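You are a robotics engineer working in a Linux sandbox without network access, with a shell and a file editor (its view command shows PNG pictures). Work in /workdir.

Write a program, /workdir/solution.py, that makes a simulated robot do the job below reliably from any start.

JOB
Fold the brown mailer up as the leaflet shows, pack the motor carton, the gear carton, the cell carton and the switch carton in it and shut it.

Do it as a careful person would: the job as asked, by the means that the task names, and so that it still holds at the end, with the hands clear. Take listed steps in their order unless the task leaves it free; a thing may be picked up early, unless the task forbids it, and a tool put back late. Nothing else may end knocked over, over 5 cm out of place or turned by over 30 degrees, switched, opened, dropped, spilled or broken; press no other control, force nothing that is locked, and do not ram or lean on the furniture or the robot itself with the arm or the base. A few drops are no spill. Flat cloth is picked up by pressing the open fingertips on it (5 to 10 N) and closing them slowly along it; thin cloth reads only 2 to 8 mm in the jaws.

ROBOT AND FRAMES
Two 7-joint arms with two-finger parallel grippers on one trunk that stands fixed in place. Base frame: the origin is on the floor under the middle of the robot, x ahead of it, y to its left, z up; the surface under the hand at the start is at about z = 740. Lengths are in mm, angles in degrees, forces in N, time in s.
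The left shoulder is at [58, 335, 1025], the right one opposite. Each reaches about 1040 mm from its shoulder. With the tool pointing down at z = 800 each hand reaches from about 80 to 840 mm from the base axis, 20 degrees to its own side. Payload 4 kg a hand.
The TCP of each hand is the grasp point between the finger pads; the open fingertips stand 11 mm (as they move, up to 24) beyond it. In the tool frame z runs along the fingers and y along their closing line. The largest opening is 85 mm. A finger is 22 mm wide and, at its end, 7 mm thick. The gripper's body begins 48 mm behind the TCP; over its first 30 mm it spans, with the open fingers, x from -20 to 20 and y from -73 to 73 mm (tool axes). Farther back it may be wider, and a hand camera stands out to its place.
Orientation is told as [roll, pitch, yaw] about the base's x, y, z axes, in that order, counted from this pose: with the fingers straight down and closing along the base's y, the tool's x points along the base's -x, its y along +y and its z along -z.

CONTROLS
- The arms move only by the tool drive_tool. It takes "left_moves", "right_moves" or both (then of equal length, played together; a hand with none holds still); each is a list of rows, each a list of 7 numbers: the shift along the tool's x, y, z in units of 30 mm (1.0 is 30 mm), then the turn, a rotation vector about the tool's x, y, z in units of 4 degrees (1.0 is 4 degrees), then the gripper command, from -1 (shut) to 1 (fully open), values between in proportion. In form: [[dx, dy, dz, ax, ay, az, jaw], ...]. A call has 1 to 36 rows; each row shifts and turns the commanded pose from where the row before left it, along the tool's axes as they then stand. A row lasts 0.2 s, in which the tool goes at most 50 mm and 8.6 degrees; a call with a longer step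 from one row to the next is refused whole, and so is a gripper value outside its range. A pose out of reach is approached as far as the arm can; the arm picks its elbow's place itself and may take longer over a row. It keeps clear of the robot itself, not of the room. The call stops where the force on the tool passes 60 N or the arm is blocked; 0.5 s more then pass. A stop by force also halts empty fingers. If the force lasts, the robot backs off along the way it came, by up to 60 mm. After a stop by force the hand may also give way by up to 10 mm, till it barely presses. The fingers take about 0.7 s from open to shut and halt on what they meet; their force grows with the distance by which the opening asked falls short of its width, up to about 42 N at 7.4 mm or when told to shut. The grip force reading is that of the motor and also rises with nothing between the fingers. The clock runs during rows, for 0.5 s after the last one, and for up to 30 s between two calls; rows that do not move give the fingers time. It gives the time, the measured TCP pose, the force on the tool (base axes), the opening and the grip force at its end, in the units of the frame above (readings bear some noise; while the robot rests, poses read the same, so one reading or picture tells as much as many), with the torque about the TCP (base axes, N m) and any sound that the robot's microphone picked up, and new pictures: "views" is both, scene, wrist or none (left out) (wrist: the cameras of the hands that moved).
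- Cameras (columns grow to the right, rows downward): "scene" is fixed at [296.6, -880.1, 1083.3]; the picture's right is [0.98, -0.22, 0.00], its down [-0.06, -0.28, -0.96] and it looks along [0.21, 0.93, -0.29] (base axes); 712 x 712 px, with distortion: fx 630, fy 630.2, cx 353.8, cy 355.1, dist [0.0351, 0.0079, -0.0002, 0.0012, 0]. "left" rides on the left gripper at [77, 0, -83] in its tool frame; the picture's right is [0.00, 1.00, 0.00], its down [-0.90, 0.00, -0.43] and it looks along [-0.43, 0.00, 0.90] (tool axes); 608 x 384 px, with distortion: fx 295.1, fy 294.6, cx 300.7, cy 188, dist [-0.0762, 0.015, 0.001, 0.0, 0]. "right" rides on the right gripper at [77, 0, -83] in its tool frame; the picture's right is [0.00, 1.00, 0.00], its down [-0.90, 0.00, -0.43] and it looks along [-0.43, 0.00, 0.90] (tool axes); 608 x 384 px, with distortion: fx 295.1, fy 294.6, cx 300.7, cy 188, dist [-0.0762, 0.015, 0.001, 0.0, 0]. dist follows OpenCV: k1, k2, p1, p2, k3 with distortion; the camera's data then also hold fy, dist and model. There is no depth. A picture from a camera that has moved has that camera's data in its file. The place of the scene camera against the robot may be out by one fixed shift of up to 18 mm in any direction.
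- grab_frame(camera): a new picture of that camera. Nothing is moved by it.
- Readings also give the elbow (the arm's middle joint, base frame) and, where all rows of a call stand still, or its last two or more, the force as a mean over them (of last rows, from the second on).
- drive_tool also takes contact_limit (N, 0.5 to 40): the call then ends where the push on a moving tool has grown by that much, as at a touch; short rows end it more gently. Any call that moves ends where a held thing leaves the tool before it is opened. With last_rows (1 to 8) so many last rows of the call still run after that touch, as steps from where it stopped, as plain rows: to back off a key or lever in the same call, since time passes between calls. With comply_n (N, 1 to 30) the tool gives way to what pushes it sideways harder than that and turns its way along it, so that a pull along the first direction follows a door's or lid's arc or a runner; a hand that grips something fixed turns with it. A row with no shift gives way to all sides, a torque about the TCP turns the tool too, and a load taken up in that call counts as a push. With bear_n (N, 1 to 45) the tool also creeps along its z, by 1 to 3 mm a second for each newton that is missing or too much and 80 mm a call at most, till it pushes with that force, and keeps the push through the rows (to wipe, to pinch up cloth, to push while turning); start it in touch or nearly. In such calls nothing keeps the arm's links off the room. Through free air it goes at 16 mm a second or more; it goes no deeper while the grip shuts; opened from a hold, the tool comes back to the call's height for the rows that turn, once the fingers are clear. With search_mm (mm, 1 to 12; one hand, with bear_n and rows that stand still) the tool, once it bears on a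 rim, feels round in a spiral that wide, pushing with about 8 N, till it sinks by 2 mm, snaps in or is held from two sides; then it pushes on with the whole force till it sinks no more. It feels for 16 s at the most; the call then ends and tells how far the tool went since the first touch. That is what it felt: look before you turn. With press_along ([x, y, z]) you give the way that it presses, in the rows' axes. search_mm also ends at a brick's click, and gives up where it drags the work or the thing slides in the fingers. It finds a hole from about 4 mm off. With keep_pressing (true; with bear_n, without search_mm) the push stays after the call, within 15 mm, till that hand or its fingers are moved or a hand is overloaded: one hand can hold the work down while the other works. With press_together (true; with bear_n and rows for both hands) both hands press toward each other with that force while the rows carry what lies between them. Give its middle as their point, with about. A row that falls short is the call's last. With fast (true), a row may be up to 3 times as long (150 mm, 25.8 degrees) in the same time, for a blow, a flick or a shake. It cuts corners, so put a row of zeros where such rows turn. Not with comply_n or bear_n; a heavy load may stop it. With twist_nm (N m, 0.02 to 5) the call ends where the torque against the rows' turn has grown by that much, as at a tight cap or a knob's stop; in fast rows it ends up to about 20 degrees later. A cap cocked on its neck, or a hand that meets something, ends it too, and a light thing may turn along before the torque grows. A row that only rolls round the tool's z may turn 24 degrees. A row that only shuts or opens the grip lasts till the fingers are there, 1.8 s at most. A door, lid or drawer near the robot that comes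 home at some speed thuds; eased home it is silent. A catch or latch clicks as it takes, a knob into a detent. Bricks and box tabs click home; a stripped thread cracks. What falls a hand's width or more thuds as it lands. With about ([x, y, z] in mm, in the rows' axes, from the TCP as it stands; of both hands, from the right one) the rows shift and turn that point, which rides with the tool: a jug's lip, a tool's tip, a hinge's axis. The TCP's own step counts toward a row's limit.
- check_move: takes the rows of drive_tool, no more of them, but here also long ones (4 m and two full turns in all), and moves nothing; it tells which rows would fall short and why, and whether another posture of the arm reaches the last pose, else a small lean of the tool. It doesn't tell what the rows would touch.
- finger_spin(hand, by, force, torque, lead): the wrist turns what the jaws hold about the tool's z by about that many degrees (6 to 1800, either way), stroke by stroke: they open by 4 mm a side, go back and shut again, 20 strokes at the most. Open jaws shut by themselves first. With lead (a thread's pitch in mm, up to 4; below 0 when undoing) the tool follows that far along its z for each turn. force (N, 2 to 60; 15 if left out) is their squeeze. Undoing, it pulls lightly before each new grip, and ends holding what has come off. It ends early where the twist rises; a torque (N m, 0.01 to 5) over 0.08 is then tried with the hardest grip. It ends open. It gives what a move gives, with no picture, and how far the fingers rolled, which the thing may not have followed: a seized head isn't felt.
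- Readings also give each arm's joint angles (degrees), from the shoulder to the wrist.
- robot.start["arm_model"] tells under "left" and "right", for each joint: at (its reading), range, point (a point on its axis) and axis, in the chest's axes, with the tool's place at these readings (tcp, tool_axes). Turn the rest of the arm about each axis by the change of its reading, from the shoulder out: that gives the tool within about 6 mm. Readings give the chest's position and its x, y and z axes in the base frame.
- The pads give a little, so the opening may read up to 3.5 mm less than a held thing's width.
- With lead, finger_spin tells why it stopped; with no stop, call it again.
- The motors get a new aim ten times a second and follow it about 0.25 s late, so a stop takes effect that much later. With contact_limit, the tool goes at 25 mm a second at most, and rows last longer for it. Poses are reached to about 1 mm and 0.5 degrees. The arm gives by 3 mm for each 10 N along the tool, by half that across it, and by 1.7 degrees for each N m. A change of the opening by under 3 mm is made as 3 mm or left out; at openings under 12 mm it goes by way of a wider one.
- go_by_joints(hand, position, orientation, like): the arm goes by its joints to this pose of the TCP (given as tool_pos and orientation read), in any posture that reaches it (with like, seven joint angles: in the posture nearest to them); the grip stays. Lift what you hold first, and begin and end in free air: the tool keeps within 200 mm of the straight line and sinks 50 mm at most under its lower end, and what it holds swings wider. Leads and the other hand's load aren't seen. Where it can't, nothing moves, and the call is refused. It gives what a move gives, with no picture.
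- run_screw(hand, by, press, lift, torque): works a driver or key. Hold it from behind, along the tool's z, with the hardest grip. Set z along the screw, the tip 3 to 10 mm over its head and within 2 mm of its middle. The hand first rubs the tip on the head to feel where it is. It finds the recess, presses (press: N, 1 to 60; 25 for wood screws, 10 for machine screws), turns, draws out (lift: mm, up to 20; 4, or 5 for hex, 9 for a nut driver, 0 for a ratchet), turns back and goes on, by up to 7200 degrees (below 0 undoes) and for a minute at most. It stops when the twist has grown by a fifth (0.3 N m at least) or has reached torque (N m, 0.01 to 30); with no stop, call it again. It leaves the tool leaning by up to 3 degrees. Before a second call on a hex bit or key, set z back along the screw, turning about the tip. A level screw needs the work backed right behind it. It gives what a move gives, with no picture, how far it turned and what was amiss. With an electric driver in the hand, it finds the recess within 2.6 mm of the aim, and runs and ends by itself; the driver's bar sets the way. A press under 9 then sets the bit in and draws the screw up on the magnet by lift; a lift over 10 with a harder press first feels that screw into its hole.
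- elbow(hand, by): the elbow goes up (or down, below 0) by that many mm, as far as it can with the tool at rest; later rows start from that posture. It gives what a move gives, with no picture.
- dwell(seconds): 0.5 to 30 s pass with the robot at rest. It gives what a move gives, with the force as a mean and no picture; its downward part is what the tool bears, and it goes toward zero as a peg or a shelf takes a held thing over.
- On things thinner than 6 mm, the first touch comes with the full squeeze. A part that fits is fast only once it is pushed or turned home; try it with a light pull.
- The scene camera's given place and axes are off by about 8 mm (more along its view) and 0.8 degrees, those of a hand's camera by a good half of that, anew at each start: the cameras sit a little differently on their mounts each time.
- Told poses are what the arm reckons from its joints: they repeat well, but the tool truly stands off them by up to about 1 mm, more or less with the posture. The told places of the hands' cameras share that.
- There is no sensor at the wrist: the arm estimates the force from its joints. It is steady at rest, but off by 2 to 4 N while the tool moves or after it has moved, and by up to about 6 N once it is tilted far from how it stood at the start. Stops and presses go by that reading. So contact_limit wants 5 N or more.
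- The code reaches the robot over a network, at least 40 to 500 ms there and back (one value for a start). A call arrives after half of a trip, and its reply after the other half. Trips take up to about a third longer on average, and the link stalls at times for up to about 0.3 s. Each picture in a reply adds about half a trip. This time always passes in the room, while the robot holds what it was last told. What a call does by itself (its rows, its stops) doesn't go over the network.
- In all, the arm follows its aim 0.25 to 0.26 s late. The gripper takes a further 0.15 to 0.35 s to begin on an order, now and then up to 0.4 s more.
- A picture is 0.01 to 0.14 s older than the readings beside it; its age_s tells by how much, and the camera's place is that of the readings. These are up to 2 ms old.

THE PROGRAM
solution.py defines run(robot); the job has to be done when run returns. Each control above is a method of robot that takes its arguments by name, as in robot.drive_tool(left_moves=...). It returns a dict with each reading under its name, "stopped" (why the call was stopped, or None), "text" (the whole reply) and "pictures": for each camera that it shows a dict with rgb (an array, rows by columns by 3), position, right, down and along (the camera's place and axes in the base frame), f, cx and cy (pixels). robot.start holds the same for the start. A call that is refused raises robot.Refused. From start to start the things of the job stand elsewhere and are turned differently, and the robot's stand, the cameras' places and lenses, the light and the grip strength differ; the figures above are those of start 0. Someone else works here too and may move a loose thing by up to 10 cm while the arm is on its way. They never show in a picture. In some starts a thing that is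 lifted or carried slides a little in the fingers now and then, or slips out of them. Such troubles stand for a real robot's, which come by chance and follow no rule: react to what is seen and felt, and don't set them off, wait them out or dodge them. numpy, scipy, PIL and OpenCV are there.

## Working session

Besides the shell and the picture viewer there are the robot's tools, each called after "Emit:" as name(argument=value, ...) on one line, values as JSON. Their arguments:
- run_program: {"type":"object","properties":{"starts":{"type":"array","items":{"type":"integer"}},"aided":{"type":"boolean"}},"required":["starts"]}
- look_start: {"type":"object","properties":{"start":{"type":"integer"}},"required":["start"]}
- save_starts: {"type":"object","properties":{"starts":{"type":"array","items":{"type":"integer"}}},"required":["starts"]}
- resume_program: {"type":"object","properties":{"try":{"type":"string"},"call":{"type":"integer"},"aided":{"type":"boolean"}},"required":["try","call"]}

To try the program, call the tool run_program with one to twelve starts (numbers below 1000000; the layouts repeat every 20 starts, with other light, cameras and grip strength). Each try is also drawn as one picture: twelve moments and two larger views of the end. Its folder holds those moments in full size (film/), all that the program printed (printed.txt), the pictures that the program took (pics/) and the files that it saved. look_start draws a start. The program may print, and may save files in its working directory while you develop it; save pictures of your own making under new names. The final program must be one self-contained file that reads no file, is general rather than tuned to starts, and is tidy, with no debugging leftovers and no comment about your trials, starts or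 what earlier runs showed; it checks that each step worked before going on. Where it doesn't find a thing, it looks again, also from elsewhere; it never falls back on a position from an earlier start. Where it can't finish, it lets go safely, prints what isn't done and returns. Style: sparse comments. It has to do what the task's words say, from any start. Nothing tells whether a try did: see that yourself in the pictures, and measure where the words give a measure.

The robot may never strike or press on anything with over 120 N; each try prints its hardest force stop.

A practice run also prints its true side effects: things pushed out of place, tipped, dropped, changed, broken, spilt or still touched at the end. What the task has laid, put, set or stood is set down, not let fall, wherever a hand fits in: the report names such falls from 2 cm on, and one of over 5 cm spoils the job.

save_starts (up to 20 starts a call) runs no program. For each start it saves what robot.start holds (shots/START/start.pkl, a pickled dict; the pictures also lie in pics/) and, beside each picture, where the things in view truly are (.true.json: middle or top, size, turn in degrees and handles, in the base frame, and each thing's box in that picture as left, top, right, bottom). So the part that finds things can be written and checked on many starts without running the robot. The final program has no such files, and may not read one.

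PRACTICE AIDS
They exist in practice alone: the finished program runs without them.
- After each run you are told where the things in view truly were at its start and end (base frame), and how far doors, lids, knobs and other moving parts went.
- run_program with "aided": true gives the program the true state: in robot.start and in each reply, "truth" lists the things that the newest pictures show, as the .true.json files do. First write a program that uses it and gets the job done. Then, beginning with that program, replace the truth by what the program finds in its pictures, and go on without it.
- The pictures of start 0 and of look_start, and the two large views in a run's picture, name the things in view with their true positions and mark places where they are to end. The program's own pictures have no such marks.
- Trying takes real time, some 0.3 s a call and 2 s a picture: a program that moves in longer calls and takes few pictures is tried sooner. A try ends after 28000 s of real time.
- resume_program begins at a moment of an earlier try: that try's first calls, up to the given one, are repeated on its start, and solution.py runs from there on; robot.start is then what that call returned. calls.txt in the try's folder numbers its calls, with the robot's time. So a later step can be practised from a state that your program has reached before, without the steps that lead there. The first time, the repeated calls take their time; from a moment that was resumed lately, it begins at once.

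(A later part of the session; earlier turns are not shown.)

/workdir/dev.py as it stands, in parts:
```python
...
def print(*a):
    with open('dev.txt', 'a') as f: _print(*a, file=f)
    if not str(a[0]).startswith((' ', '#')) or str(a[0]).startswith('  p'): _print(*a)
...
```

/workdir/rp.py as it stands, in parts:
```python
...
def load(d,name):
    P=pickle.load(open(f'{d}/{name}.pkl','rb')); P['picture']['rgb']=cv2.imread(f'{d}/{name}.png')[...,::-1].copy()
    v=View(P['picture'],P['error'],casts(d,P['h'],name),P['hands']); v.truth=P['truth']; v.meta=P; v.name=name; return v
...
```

```bash
cd /workdir; sed -n 1,330p st.py
```

```text
# Poses and looks

HINGE, LID, TUCK = A(0, 56.5, 1.4), A(0, 56.5, 59.6), A(0, 56.5, 169.3)
FRONT, BACK = ('wall', -1), ('wall', 1)


def ray(a):
    return A(0, -cs(a)[0], cs(a)[1])


def slope(a):
    return ray(90 - a)


def wall_tool(h, phi, lean=0):
    """Fingers along a front wall that stands at phi, camera to the middle."""
    return rx(90 - phi) @ ry(h * lean) @ axes((0, 0, -1), (-h, 0, 0))


def side_tool(h, tilt, ahead=0):
    """Camera to the front, wrist leaning to the hand's own side and swung to the front."""
    return rz(-h * ahead) @ ry(h * tilt) @ axes((0, 0, -1), (0, -1, 0))


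def parked(h):
    return A(310 * h, -20, 320), wall_tool(h, 90), 0


def park(b, *hands):
    for h in hands:
        b.swing(h, b.home, parked(h))


def lookout(R, aim, far=400, w=0):
    return A(*aim) - R @ A(77 - 0.23 * far, 0, 0.97 * far - 83), R, w


def side_views(b, F, hands=HAND, far=400):
    """Parked hands lean in for a picture each of what lies at F, with their jaws open and out of the way."""
    E = Frame(*F.o[:2], -90)
    b.go({h: b.by(h, 0, 0, 0, w=85) + E(lookout(wall_tool(h, 90, 30), (20 * h, 10, 30), far, 85)) + WAIT
          for h in hands})
    views = [b.view(h) for h in hands]
    b.go({h: b.by(h, 0, 0, 0, w=0) + b.home(parked(h)) for h in hands})
    return views


def front_views(b, F):
    for h in HAND:
        b.swing(h, Frame(*F.o[:2], -90), lookout(side_tool(h, 0), (120 * h, 0, 0), 430), 6)
    views = [b.view(h) for h in HAND]
    park(b, *HAND)
    return views


def look(b, m):
    if not (m.see(side_views(b, m.F)) or m.see(front_views(b, b.home)) or m.see(side_views(b, b.home, far=480))):
        raise Failed('the mailer is not found in the shape it should have')


def seek(b, names):
    """Rough frames of these cartons."""
    found = {}
    for u, v in ((0, 0), (0, 130), (0, -110), (-170, 0), (60, 0)):
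        b.go({h: b.home(shifted(parked(h), u * h, v, 0)) for h in HAND})
        for view in [b.view(h) for h in HAND]:
            for name in names:
                C = find_carton(view, name)
                if C and (name not in found or C.misfit < found[name].misfit):
                    found[name] = C
        if len(found) == len(names):
            b.go({h: b.home(parked(h)) for h in HAND})
            return found
    raise Failed('not found: the carton of the ' + ', '.join(set(names) - set(found)))


def survey(b):
    """Chooses the place of work between the trays, finds the blank, and learns the cameras' errors from it."""
    park(b, *HAND)
    cartons = seek(b, CARTONS)
    ys = sorted(C.o[1] for C in cartons.values())
    middle = sum(max(zip(ys, ys[1:]), key=np.diff)) / 2
    b.home = Frame(b.home.o[0], np.clip(np.clip(middle, -45, 75), middle - 45, middle + 45), -90)
    m = Mailer(b.home)
    for _ in range(3):
        views = side_views(b, m.F) + front_views(b, m.F)
        m.F = b.home
        m.search(views, 260, 180)
        if m.fit(views, calibrate=True) > 0.7:
            return m, cartons
        m.F = b.home
        for error in b.camera_error.values():
            error[:] = 0
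    raise Failed('the blank is not found')


def press(b, F, h, P, *drag, force=25, via=(0, 0, 40)):
    b.go(h, F(shifted(P, *via), P))
    b.go(h, WAIT * 2 + F(*[shifted(P, u, v, 0) for u, v in drag]) + WAIT,
         bear_n=force, press_along=(-P[1][2]).tolist(), keep_pressing=True)


def on_front(h, phi, w=0, u=58, lean=10):
    return tip(A(h * u, -56.5, 1.4) + 26 * ray(phi), wall_tool(h, phi, lean), w)


def hold_front(b, F, h, phi, *where):
    P = on_front(h, phi, 45 if phi == 90 else 60, *where)
    b.swing(h, F, backed(P, 110), -5)
    b.go(h, F(backed(P, 55)))
    b.go(h, F(P, on_front(h, phi, 0, *where)) + WAIT * 3, v=20)
    b.check_grip(h, 'the front wall', 1.5, 5)


def slide(b, m, h, pose, to):
    """Hand h, which holds the mailer at this pose, moves it over the table to another frame."""
    b.go(h, [E(pose)[0] for E in m.F.toward(to, 5, (0, 0, 0))], v=20, turn=4)
    m.F = to
    return to


def leave_front(b, F, h, phi, *where):
    P = on_front(h, phi, 30 if phi == 90 else 50, *where)
    clear = tip((140 * h, -75, 150), wall_tool(h, 90), 30)
    b.go(h, F(on_front(h, phi, 0, *where), P) + WAIT * 2 + F(backed(P, 50), backed(P, 70), clear))


# Front and back wall

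def on_arc(h, a, phi, sink=0, w=0):
    """Holding the front wall at phi while the floor stands at a about the back crease."""
    return shifted(on_front(h, phi, w, lean=0), *(A(0, 113, 0) + (113 - sink) * ray(a)))


def presser(h, back):
    return tip((30 * h, 98, 9), ry(20 * h) @ rx(-back) @ axes((0, 0, -1), (0, 1, 0)))


def lift_front(b, m, h):
    """The other hand bears on the back wall. Hand h lifts the front edge by friction till the floor stays up,
    then gets a finger under it and pinches the front wall."""
    def edge(a, r, z=0):
        return tip(HINGE + A(h * 32, 0, z) + r * ray(a), wall_tool(h, 85), 60, (0, -1, 0))

    def under(a, r, w):
        return tip(HINGE + A(h * 58, 0, 0) + r * ray(a) - 29 * ray(80), wall_tool(h, 80), w, (0, -1, 0))

    B = presser(-h, 4)
    for _ in range(3):
        F = m.F
        b.go({h: F(edge(0, 178, 130)), -h: F(shifted(B, -45 * h, 0, 120))})
        if not m.see([b.view(g) for g in HAND]):
            raise Failed('the blank is no longer under the hands')
        if m.F.near(F, 8, 3):
            break
    F = m.F
    b.go({h: F(edge(0, 178, 30)), -h: F(shifted(B, 0, 0, 40))})
    press(b, F, -h, B, (0, -6))
    m.expect({FRONT: 25, BACK: 0})
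    b.go(h, F(edge(0, 178, 5), edge(0, 178, -3.2)) + WAIT + F(edge(0, 163, -3.2)) + WAIT, v=9)
    b.go(h, F(*[edge(a, 163 + a / 40, -1) for a in (2, 6, 12, 20, 30, 40, 50, 60, 70, 78)]), v=31)
    b.go(h, F(edge(76, 195), edge(55, 215), shifted(under(22, 196, 85), 0, 0, 50), under(22, 196, 85)))
    b.go(h, F(under(30, 170, 85), under(40, 169, 70), under(50, 169, 48), under(58, 169, 30), under(64, 169, 16),
              on_arc(h, 62, 77)) + WAIT * 3, v=10)
    b.check_grip(h, 'the front wall', 1.5, 5)
    b.go(h, F(on_arc(h, 48, 72), on_arc(h, 32, 68)), v=25)
    b.go(-h, b.by(-h, 0, 0, 30) + b.by(-h, 0, 0, 100) + b.home(shifted(parked(-h), 0, 0, -60)))


def crease_walls(b, m):
    """Carries the blank by its front wall, folds the floor over the back crease and lays it down at home."""
    h = 1 if m.F.yaw > -118 else -1
    if m.angles[FRONT] > 30:
        hold_front(b, m.F, h, 60, 58, 0)
    else:
        lift_front(b, m, h)
    yaw, B, held = -90 - 35 * h, presser(-h, 20), on_arc(h, 32, 68)
    x, y, _ = A(np.clip(m.F.place((0, 60, 0))[0] - 20, 400, 442), b.home.o[1], 0) - rz(yaw) @ A(0, 45, 0)
    G = Frame(x, y, yaw)

    def arc(*rows):
        return [on_arc(h, *row) for row in rows]

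    b.go(h, [E(shifted(held, 0, 0, 40))[0] for E in m.F.toward(G, 7)] + G(held), v=30, turn=6)
    m.F = G
    b.check_grip(h, 'the front wall', 1.5, 5)
    b.swing(-h, G, shifted(presser(-h, 0), -60 * h, 0, 150), 0)
    press(b, G, -h, B)
    b.go(h, G(*arc((48, 72), (60, 76), (70, 80, 1), (78, 86, 2), (86, 92, 4), (93, 96, 6))))
    b.go(-h, b.by(-h, 0, 0, 18) + G(shifted(B, 0, 12, 40), shifted(presser(-h, 0), -110 * h, 20, 170)), v=30)
    b.go(h, G(*arc((102, 100, 6), (112, 105, 6), (122, 110, 5), (131, 115, 3), (139, 119, 1), (146, 122))))
    m.expect({FRONT: 65, BACK: 72, 'lid': 0})
    park(b, -h)
    b.wait(2)
    b.go(h, G(*arc((130, 112), (115, 100, -2), (100, 90, -4), (85, 84, -4), (70, 80, -2), (55, 78), (40, 78),
                   (25, 80))))
    b.go(h, [E(on_arc(h, 25, 80, -8))[0] for E in G.toward(b.home, 5, (0, 0, 0))]
         + b.home(*arc((25, 80), (12, 84), (0, 90), (0, 108))), v=30, turn=6)
    m.F = b.home
    b.check_grip(h, 'the front wall', 1.5, 5)
    b.wait(4)
    leave_front(b, b.home, h, 76)
    park(b, h)


# Ears and side walls

def ear_path(h, e):
    way = []
    for t in np.linspace(0, 145, 9):
        c, s = cs(t)
        n, R = A(h * s, e * c, 0), side_tool(h, 45, 8 + 17 * t / 145 if e > 0 else 0)
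        reach = max(-n @ R @ (x, y, z) for x in (-11, 11) for y, z in ((-7, 0), (7, 0), (-13, -6), (13, -6)))
        way.append(tip(A(85 * h, 56.5 * e, 24) + 36 * A(h * c, -e * s, 0) + (1.4 + reach) * n, R))
    return way


def fold_ears(b, F, h):
    P, Q = ear_path(h, 1), ear_path(h, -1)
    b.swing(h, F, shifted(P[0], 70 * h, 10, 130), 6)
    b.go(h, F(shifted(P[0], 55 * h, 16, 20), shifted(P[0], 35 * h, 16, 0), shifted(P[0], 0, 14, 0)))
    b.go(h, F(*P) + WAIT * 3, v=15)
    b.go(h, F(shifted(P[-1], 25 * h, -5, 10), shifted(P[-1], 75 * h, -25, 45),
              shifted(Q[0], 35 * h, -14, 45), shifted(Q[0], 0, -12, 0)))
    b.go(h, F(*Q) + WAIT * 3, v=15)
    b.go(h, F(shifted(Q[-1], 25 * h, 5, 10), shifted(Q[-1], 75 * h, 5, 50), shifted(Q[-1], 130 * h, 20, 105)))


def under_side(h, *rows):
    return [tip((h * u, 0, z), side_tool(h, tilt), w, (-h, 0, 0)) for u, z, tilt, w in rows]


def crease_side(b, m, h):
    """Hand h folds its side's ears in, gets under the side while the other lifts the box, and creases it."""
    where = 16, 15
    hold = on_front(-h, 80, 0, *where)
    hold_front(b, m.F, -h, 76, *where)
    F = slide(b, m, -h, on_front(-h, 93, 0, *where), b.home)
    m.expect({('ear', 1, h): 75, ('ear', -1, h): 80})
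    fold_ears(b, F, h)
    m.expect({('outer', h): 42})
    lifted = shifted(turned(hold, ry(-5 * h), (0, 0, 0)), 0, 0, 42)
    b.go({-h: F(hold, lifted), h: F(*under_side(h, (232, 130, 42, 0)))})
    b.go(h, F(*under_side(h, (228, 32, 42, 0), (222, 21, 42, 0), (192, 18, 45, 0))))
    b.go({-h: F(shifted(hold, 0, 0, 20), shifted(hold, 0, 0, -1)),
          h: F(*under_side(h, (188, 24, 47, 0), (174, 36, 51, 0)))}, v=8)
    b.go(h, F(*under_side(h, (152, 57, 55, 0), (130, 70, 56, 0), (106, 74, 58, 0), (81, 72, 59, 0))) + WAIT * 18, v=12)
    b.go(h, F(*under_side(h, (130, 68, 56, 0), (165, 52, 55, 0), (215, 57, 50, 0), (235, 140, 45, 0))))
    leave_front(b, F, -h, 76, *where)
    park(b, *HAND)


def on_side(h, u=85, z=22, w=0):
    return tip((h * u, 10, z), axes((0, *cs(-55)), (0, 1, 0)), w)


def leave_side(b, F, h, P):
    b.go(h, F(P) + WAIT * 2 + F(shifted(P, 0, -25, 75), shifted(P, 70 * h, -50, 130)))


def lock_frame(b, h):
    """Where hand h can roll its side without its wrist's limit driving its elbow at the other arm."""
    x, y, _ = b.home.o
    return Frame(x, max(y - 50, -45) if h > 0 else y + 10, 12 * h - 90)


def square(b, m, h):
    """Hand h drags the back wall upright by its ear and bears on both ears; the other clamps the far ears' tips."""
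    hold_front(b, m.F, -h, 76)
    F = slide(b, m, -h, on_front(-h, 87.4), lock_frame(b, h))
    P = tip((92 * h, 20, 66), wall_tool(h, 90, 6), 66)
    b.swing(h, F, shifted(P, 40 * h, -20, 110), -5)
    b.go(h, F(shifted(P, -32 * h, -8, 50)))
    press(b, F, h, P, (-4 * h, -8), (-7 * h, -17), (-7 * h, -27), (-7 * h, -23), force=14, via=(-32 * h, -2, 2))
    b.go(h, WAIT * 5, bear_n=20, press_along=(-P[1][2]).tolist(), keep_pressing=True)
    P = on_front(-h, 90, 50)
    b.go(-h, F(P) + WAIT * 2 + F(shifted(backed(P, 45), 0, -10, 0), shifted(backed(P, 80), -60 * h, -20, 30)))
    P = on_side(-h, 88, w=34)
    b.swing(-h, F, shifted(P, -30 * h, -50, 130), -5)
    b.go(-h, F(shifted(P, 0, -25, 70), P))
    b.go(-h, F(on_side(-h, w=20), on_side(-h)) + WAIT * 3, v=5)
    b.go(h, b.by(h, 0, 0, 20) + b.by(h, *F.M @ (60 * h, -30, 100)))
    b.check_grip(-h, 'the pair of ears', 1.5, 7)


def roll(b, m, h):
    """Raises the outer wall, rolls the inner one over the ears between the open jaws, and snaps its tabs home."""
    def over(tilt, w, u=92, z=30):
        return tip((h * u, 0, z), side_tool(h, tilt), w, (h, 0, 0))

    def deep(z, tilt, w):
        return tip(A(h * 90, 0, z + 36) + 36 * side_tool(h, tilt)[:, 2], side_tool(h, tilt), w, (h, 0, 0))

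    F, z = m.F, np.clip(122 * cs(m.angles['outer', h])[1] - 20, 18, 40)
    m.expect({('outer', h): 90, ('top', h): 86, ('inner', h): 94})
    b.swing(h, F, under_side(h, (228, 150, 45, 0))[0], 6)
    b.go(h, F(*under_side(h, (228, z + 20, 46, 0), (212, z + 2, 46, 0), (186, z, 47, 0), (174, 38, 51, 0))))
    b.go(h, F(*under_side(h, (152, 57, 55, 0), (130, 72, 56, 22), (110, 80, 58, 42), (88, 82, 59, 50))) + WAIT, v=10)
    b.go(h, F(over(58, 50), over(47, 50), over(38, 46), over(30, 42), over(22, 37), over(12, 33)) + WAIT * 5
         + F(over(2, 27), over(-2, 31, 91, 14)), v=10, turn=4)
    b.go(h, F(deep(15, 1, 23), deep(17, 2, 15)) + WAIT * 2, v=2)
    clicks = b.clicks
    b.go(h, F(deep(16, -5, 15), deep(15, -8, 15), deep(14, -11, 15), deep(13, -14, 15), deep(12, -16, 15)), turn=0.8)
    for z, tilt in ((12, -16), (10, -12), (8, -10), (13, -16), (9, -12)):
        if b.clicks < clicks + 2:
            b.go(h, F(deep(z, tilt, 15)) + WAIT * 10, turn=0.8)
    P = tip((h * 84.7, 0, 16), side_tool(h, 0), 40)
    b.go(h, F(deep(12, -10, 30), P, shifted(P, 0, 0, 65)))
    P = tip((h * 84.7, 0, 67), side_tool(h, 0))
    b.go(h, F(shifted(P, 0, 0, 15)) + WAIT * 2)
    press(b, F, h, P, force=20)
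    b.go(h, F(shifted(P, 0, 0, 20), shifted(P, 90 * h, -30, 110)))


def lock_first(b, m, h):
    square(b, m, h)
    m.expect({FRONT: 89, BACK: 89, ('ear', 1, h): 90, ('ear', -1, h): 90})
    roll(b, m, h)
    leave_side(b, m.F, -h, on_side(-h, 87, w=28))
    park(b, *HAND)


def lock_second(b, m, h):
    P, held = on_side(-h, 84.7, 17, 45), on_side(-h, 84.7, 17)
    b.swing(-h, m.F, shifted(P, -30 * h, -50, 120), -15)
    b.go(-h, m.F(shifted(P, 0, -25, 60), P, held) + WAIT * 2, v=20)
    b.check_grip(-h, 'the finished side', 7, 12)
    slide(b, m, -h, held, lock_frame(b, h))
```

```bash
cd /workdir; sed -n 330,650p st.py; cat dev.py lg.py
```

```text
    slide(b, m, -h, held, lock_frame(b, h))
    m.expect({('ear', 1, h): 90, ('ear', -1, h): 90})
    roll(b, m, h)
    leave_side(b, slide(b, m, -h, held, b.home), -h, on_side(-h, 84.7, 17, 40))
    park(b, *HAND)


# Cartons

SLOTS = dict(motor=(-22, 21, -32), gear=(22, 24, 32), cell=(0, -27, 0), switch=(0, 22, 0))  # set down at, pushed by


def grip_frame(C, F, h, across):
    """Of the carton's two frames in which the jaws close along x, the one that suits the arm and clears the lid."""
    shoulder = A(58, -335 * h, C.o[2])
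    radial = np.degrees(np.arctan2(*(C.o - shoulder)[1::-1])) - 90
    least = (h * (radial - C.yaw - 90 * across) + 10) % 180 - 10

    def rated(turn):
        K = Frame(*C.o[:2], radial - h * turn, C.o[2])
        reach = np.linalg.norm(K.place((0, -106 * across, 0)) - shoulder)
        u, v, _ = F.local(K.place((0, -120, 0)))
        strain = max(abs(reach - 490) - 150, 0) + max(abs(turn - 112) - 97, 0) / 4
        return strain + 300 * (abs(u) < 160 and -85 < v < 105), K

    return min(rated(least), rated(least + 180), key=lambda pair: pair[0])[1]


class Grip:
    """Hand h's hold on a carton, across its width or else by its ends. In its frame K the jaws close along x."""

    def __init__(self, b, h, name, across):
        self.b, self.h, self.name, self.across = b, h, name, across
        self.R, self.K, self.w = rx(20 * across) @ side_tool(h, 0), None, None

    def __call__(self, x, y, z, gap=None):
        """The hand's pose with the carton's foot at this place. With a gap the jaws stand that much wider."""
        P = tip((0, 2 * self.across, 7 + self.across), self.R, self.w)
        return shifted(P, x, y, z, w=0 if gap is None else self.w + gap)

    def hover(self, C, F):
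        """Comes down over the carton look by look, and gives it as last seen."""
        self.K, self.w = grip_frame(C, F, self.h, self.across), C.size[self.across]
        self.b.swing(self.h, self.K, self(0, 0, 120), 6)
        for z in (120, 40, 40, 40):
            self.b.go(self.h, self.K(self(0, 0, z, 26)))
            C, before = find_carton(self.b.view(self.h), self.name), self.K
            if C:
                turn = (C.yaw + 90 * self.across - before.yaw + 90) % 180 - 90
                self.K, self.w = Frame(*C.o[:2], before.yaw + turn, C.o[2]), C.size[self.across]
            if not C or not self.K.near(before, 40, 30):
                raise Failed('it is no longer under the hand')
            if z < 100 and self.K.near(before, 5, 5):
                break
        return C

    def neighbour(self):
        """Another carton on which a finger would come down, or None."""
        fingers = self.K.o[:2], (self.w + 46, 30), self.K.yaw
        for N in [find_carton(self.b.views[-1], name) for name in CARTONS if name != self.name]:
            if N and cv2.rotatedRectangleIntersection((N.o[:2], N.size[:2], N.yaw), fingers)[0]:
                return N

    def take(self):
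        self.b.go(self.h, self.K(self(0, 0, 35, 26)))
        if not self.b.go(self.h, self.K(self(0, 0, 0, 26)), contact_limit=10):
            raise Failed('the fingers touched something')
        self.carry(self.K(self(0, 0, 0)) + WAIT * 4)

    def carry(self, way):
        self.b.go(self.h, way, v=35)
        self.b.check_grip(self.h, f'the {self.name} carton', self.w - 4, self.w + 3)

    def set_down(self, F, x, y, z):
        """Lowers the carton to z or till it touches, and gives the height of its foot."""
        self.b.go(self.h, F(self(x, y, z)), contact_limit=10)
        return F.local(self.b.measured(self.h)[0])[2] - self(0, 0, 0)[0][2]


def set_apart(b, m, grip, C, N):
    """Takes carton C by its other sides and moves it away from its neighbour N."""
    h, away = grip.h, grip.K.M[:, 0] * -25 * np.sign(grip.K.local(N.o)[0])
    b.go(h, grip.K(grip(0, 0, 120)))
    park(b, h)
    grip = Grip(b, h, grip.name, not grip.across)
    grip.hover(C, m.F)
    grip.take()
    x, y, _ = away @ grip.K.M
    grip.carry(grip.K(grip(0, 0, 10), grip(x, y, 10)))
    height = grip.set_down(grip.K, x, y, 0)
    b.go(h, grip.K(grip(x, y, height, 8)) + WAIT * 4 + grip.K(grip(x, y, 120, 8)), v=20)
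    park(b, h)


def inside(m, C):
    return C is not None and (np.abs(m.F.local(C.o)[:2]) < (72, 48)).all()


def packed(b, m, name):
    return any(inside(m, find_carton(view, name)) for view in b.views)


def pack(b, m, name, seen):
    """Picks a carton up, sets it down in its slot and pushes it aside to leave room for the fingers next time."""
    def behind(gap, z):
        return tip((u - np.sign(push) * (grip.w / 2 + 13 + gap), v + 2, z), grip.R)

    C = seen.pop(name, None) or seek(b, [name])[name]
    if inside(m, C):
        return
    h, (u, v, push) = 1 if C.o[1] < m.F.o[1] else -1, SLOTS[name]
    grip = Grip(b, h, name, name != 'cell')
    C, N = grip.hover(C, m.F), grip.neighbour()
    if N:
        return set_apart(b, m, grip, C, N)
    grip.take()
    side = Frame(*m.F.place((280 * h, -10, 0))[:2], m.F.yaw - 20 * h)
    way = [E(grip(0, 0, 45))[0] for E in grip.K.toward(side, 5, (0, 0, 0))]
    try:
        grip.carry(way)
        if not m.see(side_views(b, m.F, [-h])):
            raise Failed('the box is not found')
        F = m.F
        grip.carry(F(grip(200 * h, -10, 82)))
        grip.carry(F(grip(u, -10, 82), grip(u, v, 72)))
        height = grip.set_down(F, u, v, 2)
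        if height > 30:
            b.go(h, F(grip(u, v, 90), grip(u, -10, 90), grip(200 * h, -10, 90)))
            raise Failed('it does not go down')
    except Failed:
        if b.width(h) > 10:
            b.go(h, b.by(h, 0, 0, 10) + way[::-1], v=35)
            grip.set_down(grip.K, 0, 0, -4)
        raise
    b.go(h, F(grip(u, v, max(height, 2.5), 5)) + WAIT * 4 + F(grip(u, v, height + 24, 5)), v=12)
    if push and height < 10:
        b.go(h, F(behind(5, C.size[2] + 20)) + WAIT * 2 + F(behind(5, 11)), v=15)
        b.go(h, F(behind(-abs(push), 11), behind(3 - abs(push), 14)), v=7)
    b.go(h, b.by(h, 0, 0, 40) + F(grip(u / 2, 0, 125)))
    b.view(h)
    b.go(h, side(grip(0, 0, 150)))
    park(b, h)


# Lid

def on_wing(h, a, w=0):
    return turned(tip((106 * h, 56.5, 128), wall_tool(h, 90, 25), w), rz(-h * a), (77.2 * h, 56.5, 0))


def take_wing(b, F, h):
    P = on_wing(h, 0, 50)
    b.swing(h, F, shifted(backed(P, 100), 0, -10, 0), -5)
    b.go(h, F(backed(P, 60), P, on_wing(h, 0)) + WAIT * 3, v=20)
    b.check_grip(h, 'the wing', 1.5, 5)


def crease_tuck(b, m):
    def bent(a, w=0):
        return turned(shifted(P, 0, 0, 0, w=w), rx(a), TUCK)

    F, P = m.F, tip((48, 56.5, 194), wall_tool(1, 90, 86) @ rz(180))
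    b.swing(1, F, shifted(backed(P, 90), 0, 0, 20), -5)
    b.go(1, F(backed(P, 55, 50), backed(P, 0, 50), P) + WAIT * 3, v=20)
    b.check_grip(1, 'the tuck flap', 1.5, 5)
    m.expect({'tuck': 30})
    b.go(1, F(*[bent(a) for a in range(15, 91, 15)]) + WAIT * 5, turn=6)
    Q = bent(40, 30)
    b.go(1, F(bent(65), bent(42), Q) + WAIT * 2 + F(backed(Q, 60), shifted(backed(Q, 100), 0, 20, 30)), turn=6)


def crease_flaps(b, m):
    """Bends the tuck flap while the front wall is held, then each wing while the other one is held."""
    hold_front(b, m.F, -1, 90)
    F = slide(b, m, -1, on_front(-1, 90), b.home)
    crease_tuck(b, m)
    take_wing(b, F, 1)
    leave_front(b, F, -1, 90)
    take_wing(b, F, -1)
    for h in HAND:
        m.expect({('wing', h): 60})
        b.go(h, F(*[on_wing(h, a) for a in range(15, 121, 15)]) + WAIT * 7, turn=6)
        b.go(h, F(*[on_wing(h, a) for a in (100, 80, 60)]))
    for h in HAND:
        P = on_wing(h, 60, 26)
        b.go(h, F(P) + WAIT * 2 + F(backed(P, 60), shifted(backed(P, 70), 90 * h, 20, 10)), v=25)
    park(b, *HAND)


def astride(h, lid, out, r, off=0):
    """Open jaws over the edge between the lid and a wing: the inner fingertip bears on the lid, r from its crease."""
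    lead = min(45, 82 - lid)
    p = LID + r * slope(lid) + (1.4 + 11 * cs(lead)[1] + off) * slope(lid - 90) + A(h * (52.6 + out), 0, 0)
    return tip(p, rx(lid + lead - 90) @ side_tool(h, 42) @ rz(180), 35, (-h, 0, 0))


def wings_in(b, m):
    """Both hands squeeze the wings in at their roots and lower the lid till the side walls hold them."""
    def both(*rows):
        return {h: F(*[astride(h, *row) for row in rows]) for h in HAND}

    F = m.F
    for h in HAND:
        b.swing(h, F, shifted(astride(h, 15, 70, 100, 50), 0, 0, 50), 6)
    b.go(both((0, 50, 100, 12), (0, 16, 100, 4)))
    b.go(both((0, 8, 99, 2), (0, -6, 98, 1), (0, -6, 95)), v=4)
    m.expect({'lid': 46, ('wing', 1): 88, ('wing', -1): 88})
    b.go(both((10, -6, 94), (20, -6, 94), (33, -6, 94), (42, -6, 93), (50, -5, 91), (60, -1, 91), (70, 1, 92)), v=8)
    b.wait(6)
    b.go(both((66, 3, 94), (55, 6, 94), (45, 10, 94), (45, 70, 94, 50)), v=12)
    b.go({h: b.by(h, *F.M @ (60 * h, 0, 60)) for h in HAND})
    park(b, *HAND)


CURL = ((52, 30, 34, 5), (54, 45, 33, 5), (54, 60, 33, 6), (54, 80, 32, 8), (54, 100, 31, 10), (54, 118, 30, 12),
        (59, 122, 28, 12), (64, 124, 26, 12), (69, 122, 23, 12), (74, 117, 19, 12), (79, 110, 15, 12))


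def tuck_in(b, m):
    """The left hand backs the box; the right one curls the tuck flap behind the front wall and presses the lid home."""
    def fork(lid, tuck, r, tilt):
        p = LID + 109.7 * slope(lid) + r * slope(lid + tuck) + 1.4 * slope(lid + tuck - 90)
        return tip(p, wall_tool(1, 90 - tilt) @ rz(180), 45, (0, -1, 0))

    F, B, P = m.F, tip((0, 65.5, 42), rx(-20) @ wall_tool(-1, 90, 25) @ rz(180)), fork(50, 25, 34, 5)
    b.swing(-1, F, shifted(B, -40, 30, 110), 6)
    b.go(-1, F(shifted(B, 0, 22, 40), shifted(B, 0, 15, 0), B), v=25)
    b.swing(1, F, shifted(P, 0, 0, 80), -5)
    if m.angles['lid'] < 68:
        b.go(1, F(shifted(P, 0, 0, 30)))
        b.go(1, F(*[fork(*row) for row in CURL]), v=6)
        b.go(1, b.by(1, 0, 0, 3, w=58) + WAIT * 2 + b.by(1, 0, 0, 60, w=58))
    m.expect({'lid': 89, 'tuck': 91})
    P = tip((0, -35, 58), wall_tool(1, 90) @ rz(180))
    b.go(1, F(shifted(P, 0, 0, 75), shifted(P, 0, 0, 45)) + WAIT * 2)
    b.go(1, F(P), contact_limit=20)
    b.wait(4)
    b.go({1: b.by(1, 0, 0, 60) + b.by(1, *F.M @ (120, 0, 130)), -1: F(shifted(B, 0, 15, 0), shifted(B, -90, 30, 130))})
    park(b, *HAND)


def shut(b, m):
    """A lid that stands a little open shows only from low at the side."""
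    b.swing(1, m.F, lookout(wall_tool(1, 90, 72), (0, -10, 50), 320), -5)
    b.view(1)
    park(b, 1)
    return m.see(b.views) and m.angles['lid'] > 84 and m.angles['tuck'] > 80


# The job

def withdraw(b):
    """Lets go with both hands and parks them, as far as they will go."""
    def loosen(h):
        w = min(b.width(h) + 20, 85)
        b.go(h, b.by(h, 0, 0, 0, w=w) + WAIT * 3 + [backed(b.pose[h], 50, w)], v=20)

    def rise(h):
        b.go(h, b.by(h, 0, 0, max(TABLE + 300 - b.pose[h][0][2], 0)))

    b.sync(HAND)
    for move in (loosen, rise, lambda h: park(b, h)):
        for h in HAND:
            with suppress(Failed):
                move(h)


def step(b, m, what, action, done, tries=3):
    """Repeats an action till the look after it shows it done."""
    for _ in range(tries):
        try:
            action()
        except Failed as why:
            print(f'{what}: {why}')
            withdraw(b)
        look(b, m)
        if done():
            return
    raise Failed('it did not work')


def plan(b, m, seen):
    """The steps of the job: what each is, its action, and its test."""
    def past(least, *creases):
        return lambda: all(m.angles[crease] > least for crease in creases)

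    def locked(h):
        if m.angles['outer', h] > 83:
            m.expect({('outer', h): 90, ('top', h): 86, ('inner', h): 94, FRONT: 89.5, BACK: 89.5,
                      ('ear', 1, h): 90, ('ear', -1, h): 90}, loose=False)
            return True

    yield 'raising the front and back walls', partial(crease_walls, b, m), past(48, FRONT, BACK)
    for h in (-1, 1):
        creases = ('outer', h), ('ear', 1, h), ('ear', -1, h)
        yield f'folding the {HAND[h]} ears in', partial(crease_side, b, m, h), past(25, *creases)
    for h, lock in ((1, lock_first), (-1, lock_second)):
        yield f'locking the {HAND[h]} side', partial(lock, b, m, h), partial(locked, h)
    for name in CARTONS:
        yield f'packing the {name} carton', partial(pack, b, m, name, seen), partial(packed, b, m, name), 5
    wings = ('wing', 1), ('wing', -1)
    yield 'bending the flaps', partial(crease_flaps, b, m), past(40, *wings)
    yield 'putting the wings in', partial(wings_in, b, m), lambda: m.angles['lid'] > 33 and past(75, *wings)()
    yield 'shutting the lid', partial(tuck_in, b, m), partial(shut, b, m)


def run(robot):
    b, todo = Bot(robot), [('the whole job',)]
    try:
        m, seen = survey(b)
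        todo = list(plan(b, m, seen))
        while todo:
            step(b, m, *todo[0])
            del todo[0]
        print('The mailer is folded, packed and shut.')
    except Failed as why:
        withdraw(b)
        print(f'Not done ({why}):', ', '.join(what for what, *_ in todo))


# ---- dev only ----
import pickle, sys, time
np.set_printoptions(precision=1, suppress=True, linewidth=200)
USE_TRUTH, TRIES, STOP_AFTER = False, None, None
_print = print
def print(*a):
    with open('dev.txt', 'a') as f: _print(*a, file=f)
    if not str(a[0]).startswith((' ', '#')) or str(a[0]).startswith('  p'): _print(*a)
T, DEV = {}, dict(calls=0, n=0, stage='survey', fresh=set())
NAMES = {FRONT: 'front wall', BACK: 'back wall', 'lid': 'lid', 'tuck': 'tuck flap'}
for _h, _s in HAND.items():
    NAMES.update({('wing', _h): _s + ' lid wing', ('ear', 1, _h): _s + ' back ear', ('ear', -1, _h): _s + ' front ear', ('outer', _h): _s + ' outer wall', ('top', _h): _s + ' wall top', ('inner', _h): _s + ' inner wall'})
def short(k): return ''.join(w[0] for w in NAMES[k].split())
def things(r):
    t = r.get('truth')
    return {x['name'].replace('brown mailer ', ''): x for x in (t['things'] if isinstance(t, dict) else t or [])}
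def where():
    f = sys._getframe(2)
    while f.f_code.co_name in ('call', 'send', 'go', '_ngo', '_fgo', 'swing', 'view', '_view', 'wait', 'press', '<listcomp>', 'park', 'side_views'): f = f.f_back
    return '%s:%d' % (f.f_code.co_name, f.f_lineno)
_call, _oview, _see, _fit, _step, _find = Bot.call, Bot.view, Mailer.see, Mailer.fit, step, find_carton
def _ncall(b, control, **k):
    DEV['calls'] += 1; DEV['b'] = b
    b.last = {k_: v for k_, v in b.last.items() if k_ != 'truth'}
    r = _call(b, control, **k); T.update(things(r))
    heard = re.findall('heard.*', r['text'])
    if heard: print('  SOUND', DEV['calls'], where(), heard)
    if r['stopped'] and 'left the tool' not in r['stopped']: print('  STOP', DEV['calls'], where(), r['stopped'][:80])
    if control != 'grab_frame': DEV.setdefault('log', []).append((DEV['calls'], where(), r['clock'], r['stopped'], {h: (b.measured(h)[0], b.pose[h][0], r[HAND[h] + '_ft_force'], b.width(h), r[HAND[h] + '_joint angles'], r[HAND[h] + '_elbow']) for h in HAND}))
    return r
Bot.call = _ncall
def _view(b, h):
    v = _oview(b, h); DEV['n'] += 1; v.truth = things(b.last); v.name = 'v%03d' % DEV['n']
    pickle.dump(dict(picture={k: x for k, x in v.picture.items() if k != 'rgb'}, h=h, hands=[(*b.measured(g), b.width(g)) for g in HAND], truth=v.truth, stage=DEV['stage'], at=where(), call=DEV['calls'], error=v.error.copy()), open(v.name + '.pkl', 'wb'))
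    cv2.imwrite(v.name + '.png', v.rgb[..., ::-1])
    return v
Bot.view = _view
def _nfit(m, views, calibrate=False):
    DEV['agree'] = _fit(m, views, calibrate)
    if calibrate: report(m, views, None)
    return DEV['agree']
Mailer.fit = _nfit
def report(m, views, before):
    t = {k: x for v in views for k, x in v.truth.items()}; M = t.get('brown mailer'); out = ''
    pickle.dump(dict(views=[v.name for v in views], before=before, stage=DEV['stage']), open('s%s.pkl' % views[0].name[1:], 'wb'))
    if M:
        yaw = m.F.yaw + (M['yaw'] - m.F.yaw + 180) % 360 - 180
        out = 'err %s %.1f tilt %s' % (m.F.o[:2] - M['centre'][:2], m.F.yaw - yaw, M.get('tilt'))
    print(' ', views[0].name, '%.0f %.0f %.1f' % (*m.F.o[:2], m.F.yaw), 'ag %.2f' % DEV['agree'], out, ' '.join('%s=%.0f' % (short(k), m.angles[k]) + ('/%.0f' % t[NAMES[k]]['now'] if NAMES[k] in t else '') for k in m.loose))
    if M and USE_TRUTH and (DEV['agree'] < 0.6 or not m.F.near(Frame(*M['centre'][:2], yaw), 2.5, 1.5)):
        print('   (truth used)'); m.F = Frame(*M['centre'][:2], yaw)
    if M and USE_TRUTH and before:
        m.angles.update({k: t[NAMES[k]]['now'] for k in m.loose if NAMES[k] in t}); return True
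def _nsee(m, views):
    before = (m.F.o, m.F.yaw, dict(m.angles), list(m.loose))
    ok = _see(m, views)
    return report(m, views, before) or ok
Mailer.see = _nsee
def find_carton(view, name, *a, **k):
    C = _find(view, name, *a, **k); t = getattr(view, 'truth', {}).get(name + ' carton')
    if (C or t) and DEV['stage'] != 'survey':
        print(' ', view.name, name, *([C.o[:2].round(), 'mf %.1f' % C.misfit + 'S' * (C.size[2] > C.size[1])] if C else ['none']), *([C.o[:2] - t['centre'][:2], round((C.yaw - t['yaw'] + 90) % 180 - 90)] if t and C else []))
    return C
class Enough(Exception): pass
def step(b, m, what, action, done, tries=3):
    DEV['k'] = DEV.get('k', 0) + 1
    if DEV['k'] < RESUME.get('k', 0): return
    if DEV['k'] == RESUME.get('k'):
        m.F, m.angles, m.loose = Frame(*RESUME['F']), defaultdict(float, RESUME['angles']), RESUME['loose']
    DEV['stage'] = action.func.__name__ + ''.join(str(a) for a in action.args[2:3])
    pickle.dump(dict(k=DEV['k'], call=DEV['calls'], clock=b.last['clock'], hand=b.last['right_tool_pos'], F=(*map(float, m.F.o[:2]), float(m.F.yaw)), angles={k: float(v) for k, v in m.angles.items()}, loose=m.loose, home=float(b.home.o[1]), errors={h: e.tolist() for h, e in b.camera_error.items()},
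                     cartons={k: (*map(float, C.o[:2]), float(C.yaw), 744, C.size, 1) for k, C in DEV['cartons'].items()}, arm={k: b.robot.start[k] for k in ('arm_model', 'chest position')}), open('state%02d.pkl' % DEV['k'], 'wb'))
    print('#%d' % DEV['k'], DEV['stage'], 'call', DEV['calls'], 't', b.last['clock'])
    _step(b, m, what, action, done, TRIES or tries)
    if action.func.__name__ == 'pack' and T: print('  ', *['%s %s %d' % (k, m.F.local(T[k + ' carton']['centre']).round(), T[k + ' carton']['yaw']) for k in CARTONS if k + ' carton' in T and np.abs(m.F.local(T[k + ' carton']['centre'])).max() < 150])
    if DEV['k'] == STOP_AFTER: raise Enough
_survey, _run, RESUME = survey, run, {}
def survey(b):
    if RESUME:
        b.home = Frame(b.home.o[0], RESUME['home'], -90); DEV['calls'] = RESUME['call']; DEV['n'] = 500
        for h in HAND: b.camera_error[h][:] = RESUME['errors'][h]
        out = Mailer(Frame(*RESUME['F'])), {k: Carton(*v[:4], CARTONS[k], 1) for k, v in RESUME['cartons'].items()}
    else:
        out = _survey(b); print('  home', b.home.o[1].round(), *b.camera_error.values())
    DEV['cartons'] = dict(out[1])
    return out
PEEK, RESUMES, _go = (), [], Bot.go
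def peek(b, tag='', cameras=('scene', 'left', 'right')):
    t = {}
    for c in cameras:
        r = b.call('grab_frame', camera=c); t.update(things(r)); DEV['p'] = DEV.get('p', 0) + (c == cameras[0])
        cv2.imwrite('p%02d%s.png' % (DEV['p'], c[0]), r['pictures'][c]['rgb'][..., ::-1])
    M = t.get('brown mailer', {})
    print('  p%02d' % DEV['p'], tag, *[('%s=%.1f' if k in (FRONT, BACK) else '%s=%.0f') % (short(k), t[n]['now']) for k, n in NAMES.items() if n in t and abs(t[n]['now']) > 4], M.get('centre'), M.get('yaw'), M.get('tilt') or '',
          *['%s w%.1f F%s' % (HAND[h][0], b.width(h), np.round(b.last[HAND[h] + '_ft_force']).astype(int)) for h in HAND])
def _ngo(b, *a, **k):
    r = _go(b, *a, **k); f = sys._getframe(1)
    if f.f_code.co_name in PEEK: peek(b, '%s:%d' % (f.f_code.co_name, f.f_lineno))
    return r
Bot.go = _ngo
def run(robot):
    if RESUMES: RESUME.update(min(RESUMES, key=lambda s: abs(s['clock'] - robot.start['clock']) + np.linalg.norm(s['hand'] - robot.start['right_tool_pos'])))
    for k, v in RESUME.get('arm', {}).items(): robot.start.setdefault(k, v)
    try: _run(robot)
    except Enough: pass
    finally:
        _print('end t', DEV['b'].last['clock'], 'calls', DEV['calls'], 'clicks', DEV['b'].clicks); pickle.dump(DEV['log'], open('log.pkl', 'wb'))
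import sys,pickle,glob,numpy as np
# lg.py RUNDIR from to [q]
L=pickle.load(open(glob.glob(f'runs/{sys.argv[1]}*/log.pkl')[0],'rb')); a,b=map(int,sys.argv[2:4]); f=lambda v:' '.join('%.0f'%x for x in v); last={}
for n,at,t,why,H in L:
    if a<=n<=b:
        s=f'{n} {at} t{t:.0f}'
        for h,(p,c,F,w,q,el) in H.items():
            if h in last and np.allclose(last[h],np.r_[c,w],atol=.4) and np.linalg.norm(F)<5: continue
            s+=f" |{'R' if h>0 else 'L'} {f(p)}"+(f' e[{f(p-c)}]' if 'go_by' not in at and 2<np.linalg.norm(p-c)<70 else '')+(f' F[{f(F)}]' if np.linalg.norm(F)>3 else '')+f' w{w:.1f}'+(f' q[{f(q)}] el{el[1]:.0f}' if len(sys.argv)>4 else '')
        print(s,(why or '')[:60])
    last={h:np.r_[v[1],v[3]] for h,v in H.items()}
```

```bash
cd /workdir; ls runs | tail -50 | tr '\n' ' '; echo; python3 - <<'E'
import pickle,glob,numpy as np
for d in sorted(glob.glob('runs/04[67]*')+glob.glob('runs/052*')):
    try: L=pickle.load(open(d+'/log.pkl','rb'))
    except: continue
    rows=[x for x in L if x[1].startswith('square')]
    # first square only
    out=[]
    for x in rows:
        if out and x[0]-out[-1][0]>5: break
        out.append(x)
    s=d[5:]
    for n,at,t,why,H in out[2:]:
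        p,c,F,w,q,el=H[1]
        s+=' |%s%s z%.0f F%.0f'%(at[7:], '*' if why else '',p[2],F[2])
    print(s)
E
```

```text
040_start29 041_start34 042_start34 043_start41 043_start42 043_start43 043_start44 043_start45 043_start46 043_start48 043_start49 044_start41 045_start41 046_start51 046_start52 046_start53 046_start55 046_start56 046_start57 046_start58 046_start59 046_start66 046_start67 047_start60 047_start61 047_start62 047_start63 047_start64 047_start65 047_start68 047_start69 047_start70 047_start73 047_start74 047_start79 048_start61 049_start61 050_start61 051_start69 052_start80 052_start81 052_start82 052_start83 052_start84 052_start85 052_start86 052_start87 052_start88 052_start90 053_start86 
046_start51 |753 z824 F-0 |753 z812 F12 |754 z811 F20 |756 z810 F19 |758 z810 F19 |759 z810 F20 |760 z810 F20 |761* z860 F0 |761 z910 F-0
046_start52 |753 z824 F2 |753 z814 F15 |754 z812 F18 |756 z811 F20 |758 z811 F20 |759 z811 F19 |760 z811 F19 |761* z854 F-0 |761 z912 F1
046_start53 |753 z824 F1 |753 z813 F15 |754 z813 F20 |756 z812 F19 |758 z812 F19 |759 z812 F19 |760 z812 F19 |761* z850 F0 |761 z913 F0
046_start55 |753 z823 F-1 |753 z812 F14 |754 z811 F21 |756 z811 F20 |758 z810 F19 |759 z810 F19 |760 z810 F19 |761* z854 F-1 |761 z911 F-0
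046_start56 |753 z822 F0 |753 z811 F13 |754 z811 F20 |756 z811 F19 |758 z810 F19 |759 z810 F21 |760 z810 F19 |761* z853 F1 |761 z912 F1
046_start57 |753 z825 F-1 |753 z813 F14 |754 z811 F18 |756 z810 F20 |758 z810 F19 |759 z810 F20 |760 z810 F19 |761* z853 F-2 |761 z911 F0
046_start58 |753 z823 F1 |753 z812 F13 |754 z811 F19 |756 z810 F21 |758 z810 F20 |759 z810 F20 |760 z810 F20 |761* z848 F0 |761 z912 F2
046_start59 |753 z822 F1 |753 z810 F10 |754 z813 F20 |756 z812 F19 |758 z812 F20 |759 z812 F20 |760 z812 F19 |761* z850 F-2 |761 z914 F-0
046_start66 |753 z824 F-1 |753 z813 F13 |754 z812 F19 |756 z811 F19 |758 z811 F19 |759 z811 F19 |760 z811 F19 |761* z855 F-1 |761 z912 F-1
046_start67 |753 z824 F0 |753 z812 F13 |754 z812 F18 |756 z811 F20 |758 z811 F20 |759 z811 F20 |760 z811 F19 |761* z854 F1 |761 z912 F1
047_start60 |754 z824 F-0 |754 z812 F14 |755 z812 F20 |757 z811 F19 |759 z811 F19 |760 z811 F20 |761 z811 F19 |762* z854 F0 |762 z912 F-1
047_start61 |754 z824 F1 |754 z812 F14 |755 z812 F21 |757 z811 F18 |759 z811 F20 |760 z811 F19 |761 z811 F19 |762* z848 F-1 |762 z912 F-2
047_start62 |754 z824 F0 |754 z812 F13 |755 z812 F20 |757 z811 F20 |759 z811 F19 |760 z811 F20 |761 z811 F19 |762* z861 F-1 |762 z912 F-1
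047_start63 |754 z823 F-0 |754 z812 F14 |755 z812 F20 |757 z811 F19 |759 z811 F19 |760 z811 F20 |761 z811 F19 |762* z861 F-0 |762 z912 F-1
047_start64 |754 z823 F3 |754 z813 F14 |755 z812 F19 |757 z812 F20 |759 z811 F20 |760 z811 F20 |761 z811 F19 |762* z849 F0 |762 z912 F-1
047_start65 |754 z823 F-1 |754 z812 F15 |755 z811 F18 |757 z810 F20 |759 z810 F19 |760 z810 F19 |761 z810 F19 |762* z852 F-1 |762 z911 F-1
047_start68 |754 z824 F-1 |754 z812 F14 |755 z811 F19 |757 z810 F20 |759 z810 F19 |760 z810 F19 |761 z810 F19 |762* z866 F0 |762 z910 F0
047_start69 |754 z824 F-0 |754 z812 F14 |755 z811 F20 |757 z811 F20 |759 z811 F19 |760 z811 F19 |761 z811 F19 |762* z853 F-0 |762 z912 F-0
047_start70
047_start73 |754 z824 F-0 |754 z812 F14 |755 z811 F21 |757 z811 F21 |759 z810 F20 |760 z810 F20 |761 z811 F20 |762* z867 F-1 |762 z911 F-1
047_start74 |754 z823 F-1 |754 z813 F13 |755 z812 F19 |757 z811 F19 |759 z811 F19 |760 z811 F19 |761 z811 F20 |762* z861 F0 |762 z912 F0
047_start79 |754 z824 F1 |754 z812 F16 |755 z812 F19 |757 z811 F19 |759 z811 F19 |760 z811 F20 |761 z811 F19 |762* z848 F-1 |762 z911 F0
052_start80
052_start81
052_start82
052_start83 |756 z824 F-0 |756 z813 F13 |757 z812 F19 |759 z812 F19 |761 z812 F19 |762 z812 F19 |763 z812 F19 |764* z862 F-0 |764 z913 F-1
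052_start84 |756 z823 F1 |756 z810 F12 |757 z804 F13 |759 z798 F18 |761 z790 F15 |762 z790 F15 |763 z790 F14 |764* z838 F0 |764 z903 F0
052_start85 |756 z824 F1 |756 z813 F13 |757 z812 F19 |759 z812 F20 |761 z811 F19 |762 z811 F19 |763 z811 F19 |764* z848 F2 |764 z912 F3
052_start86 |756 z823 F0 |756 z812 F13 |757* z814 F4 |757 z811 F11 |759 z809 F19 |761 z805 F19 |762 z805 F19 |763 z805 F19 |764* z863 F0 |764 z912 F1
052_start87
052_start88 |756 z824 F1 |756 z813 F14 |757 z813 F21 |759 z812 F20 |761 z812 F20 |762 z812 F20 |763 z812 F20 |764* z849 F1 |764 z913 F1
052_start90
```

```bash
cd /workdir; python3 lg.py 052_start86 90 112; grep -n "" runs/052_start86/dev.txt | sed -n 1,30p; cat runs/052_start86/calls.txt | sed -n 92,106p | cut -c1-250
```

```text
90 look:539 t262 |R 464 -234 1060 w0.0 |L 465 385 1060 w0.0 
91 hold_front:591 t266 
92 hold_front:592 t268 |L 406 145 838 w60.4 
93 hold_front:593 t270 |L 420 136 792 e[2 -1 2] F[2 0 5] w2.8 
94 slide:599 t272 |L 415 74 794 e[1 1 3] F[1 3 6] w2.8 
95 square:754 t274 |L 414 74 794 e[1 0 3] F[1 2 6] w2.8 
96 square:755 t275 |R 509 -32 873 w66.4 |L 414 74 794 e[1 0 3] F[1 2 6] w2.8 
97 square:756 t277 |R 523 -62 823 w66.4 |L 414 74 794 e[1 0 3] F[1 2 6] w2.8 
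98 square:756 t279 |R 501 -59 812 e[2 2 -12] F[-3 -1 13] w68.0 |L 414 74 794 e[1 0 3] F[2 1 6] w2.8 
99 square:757 t281 |R 504 -58 814 e[3 1 2] F[0 1 4] w67.2 stopped in row 5 (right hand): the held thing left the tool;
100 square:757 t282 |R 504 -57 811 e[3 2 -1] F[0 -0 11] w68.0 |L 414 74 794 w2.8 
101 square:759 t285 |R 504 -57 809 F[-2 -2 19] w66.4 |L 382 141 897 w50.4 
102 square:761 t295 |R 504 -57 805 e[-0 0 -6] F[-1 -2 19] w68.4 
103 square:762 t297 |R 504 -57 805 e[-0 1 -6] F[-1 -2 19] w68.0 |L 462 110 781 w34.4 
104 square:763 t299 |R 504 -57 805 e[-0 0 -6] F[-1 -2 19] w68.0 |L 462 109 782 w3.2 
105 square:764 t300 |R 492 -97 863 e[5 25 -48] w65.6 stopped in row 3 (right hand): the held thing left the tool;
106 square:764 t301 
107 roll:778 t311 
108 roll:779 t313 |R 525 -163 793 w0.0 
109 roll:780 t316 |R 509 -91 811 w50.8 
110 roll:781 t323 |R 500 -48 778 F[-1 -1 3] w31.2 
111 roll:783 t326 |R 502 -55 780 w14.4 
112 roll:785 t332 |R 502 -57 778 e[1 2 3] F[-0 1 6] w18.8 
1:  v003 524 137 -69.3 ag 0.89 err [-0.4 -0.8] -0.3 tilt 0 
2:  home 75.0 [-1.6  4.4 -7.5 -0.3 -0.1 -0.4] [-2.2 -2.3 -2.9  0.1  0.2 -0.7]
3:#1 crease_walls call 16 t 41.3
4:  v007 523 137 -69.1 ag 0.79 err [-1.1 -0.5] -0.1 tilt 0 
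5:  v009 488 75 -88.5 ag 0.93 err [ 1.  -0.9] 0.5 tilt 0 fw=60 bw=72 l=-3/0
6:#2 crease_side-1 call 46 t 115.9
7:  v011 487 76 -89.6 ag 0.89 err [ 0.7 -0.3] 0.4 tilt 0 fw=60 bw=72 l=-3/-0 lbe=75/70 lfe=81/76 low=50/49
8:#3 crease_side1 call 68 t 190.5
9:  v013 487 74 -90.1 ag 0.91 err [ 0.6 -0.7] -0.1 tilt 0 fw=59 bw=71 l=-5/-0 lbe=65/70 lfe=79 low=44 rbe=66/68 rfe=81 row=49
10:#4 lock_first1 call 90 t 261.9
11:  v015 486 26 -77.2 ag 0.96 err [ 0.7 -0. ] -0.2 tilt 0 l=-4/-2 lbe=71/72 lfe=76 low=38 fw=60 bw=80 rbe=56 rfe=81/76 row=47 rwt=42/37 riw=77/72
12:  v017 485 28 -77.0 ag 0.96 err [ 0.6 -0.5] 0.0 tilt 0 l=-4/-2 lbe=76/71 lfe=76 low=38 fw=60 bw=80 rbe=54 rfe=81/76 row=46 rwt=41/36 riw=79/72
13:  v019 486 26 -77.0 ag 0.97 err [ 0.6 -0.3] -0.0 tilt 0 l=-4/-2 lbe=78/72 lfe=75 low=38 fw=61 bw=80 rbe=52 rfe=82/76 row=46 rwt=42/36 riw=77/73
14:Not done (it did not work): locking the right side, locking the left side, packing the motor carton, packing the gear carton, packing the cell carton, packing the switch carton, bending the flaps, putting the wings in, shutting the lid
92 267.8 s drive_tool
93 269.8 s drive_tool
94 271.8 s drive_tool
95 274.0 s go_by_joints
96 275.2 s drive_tool
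97 276.6 s drive_tool
98 279.2 s drive_tool
99 281.0 s drive_tool
100 282.4 s drive_tool
101 285.4 s drive_tool
102 295.1 s go_by_joints
103 296.6 s drive_tool
104 298.9 s drive_tool
105 300.0 s drive_tool
106 301.0 s drive_tool
```

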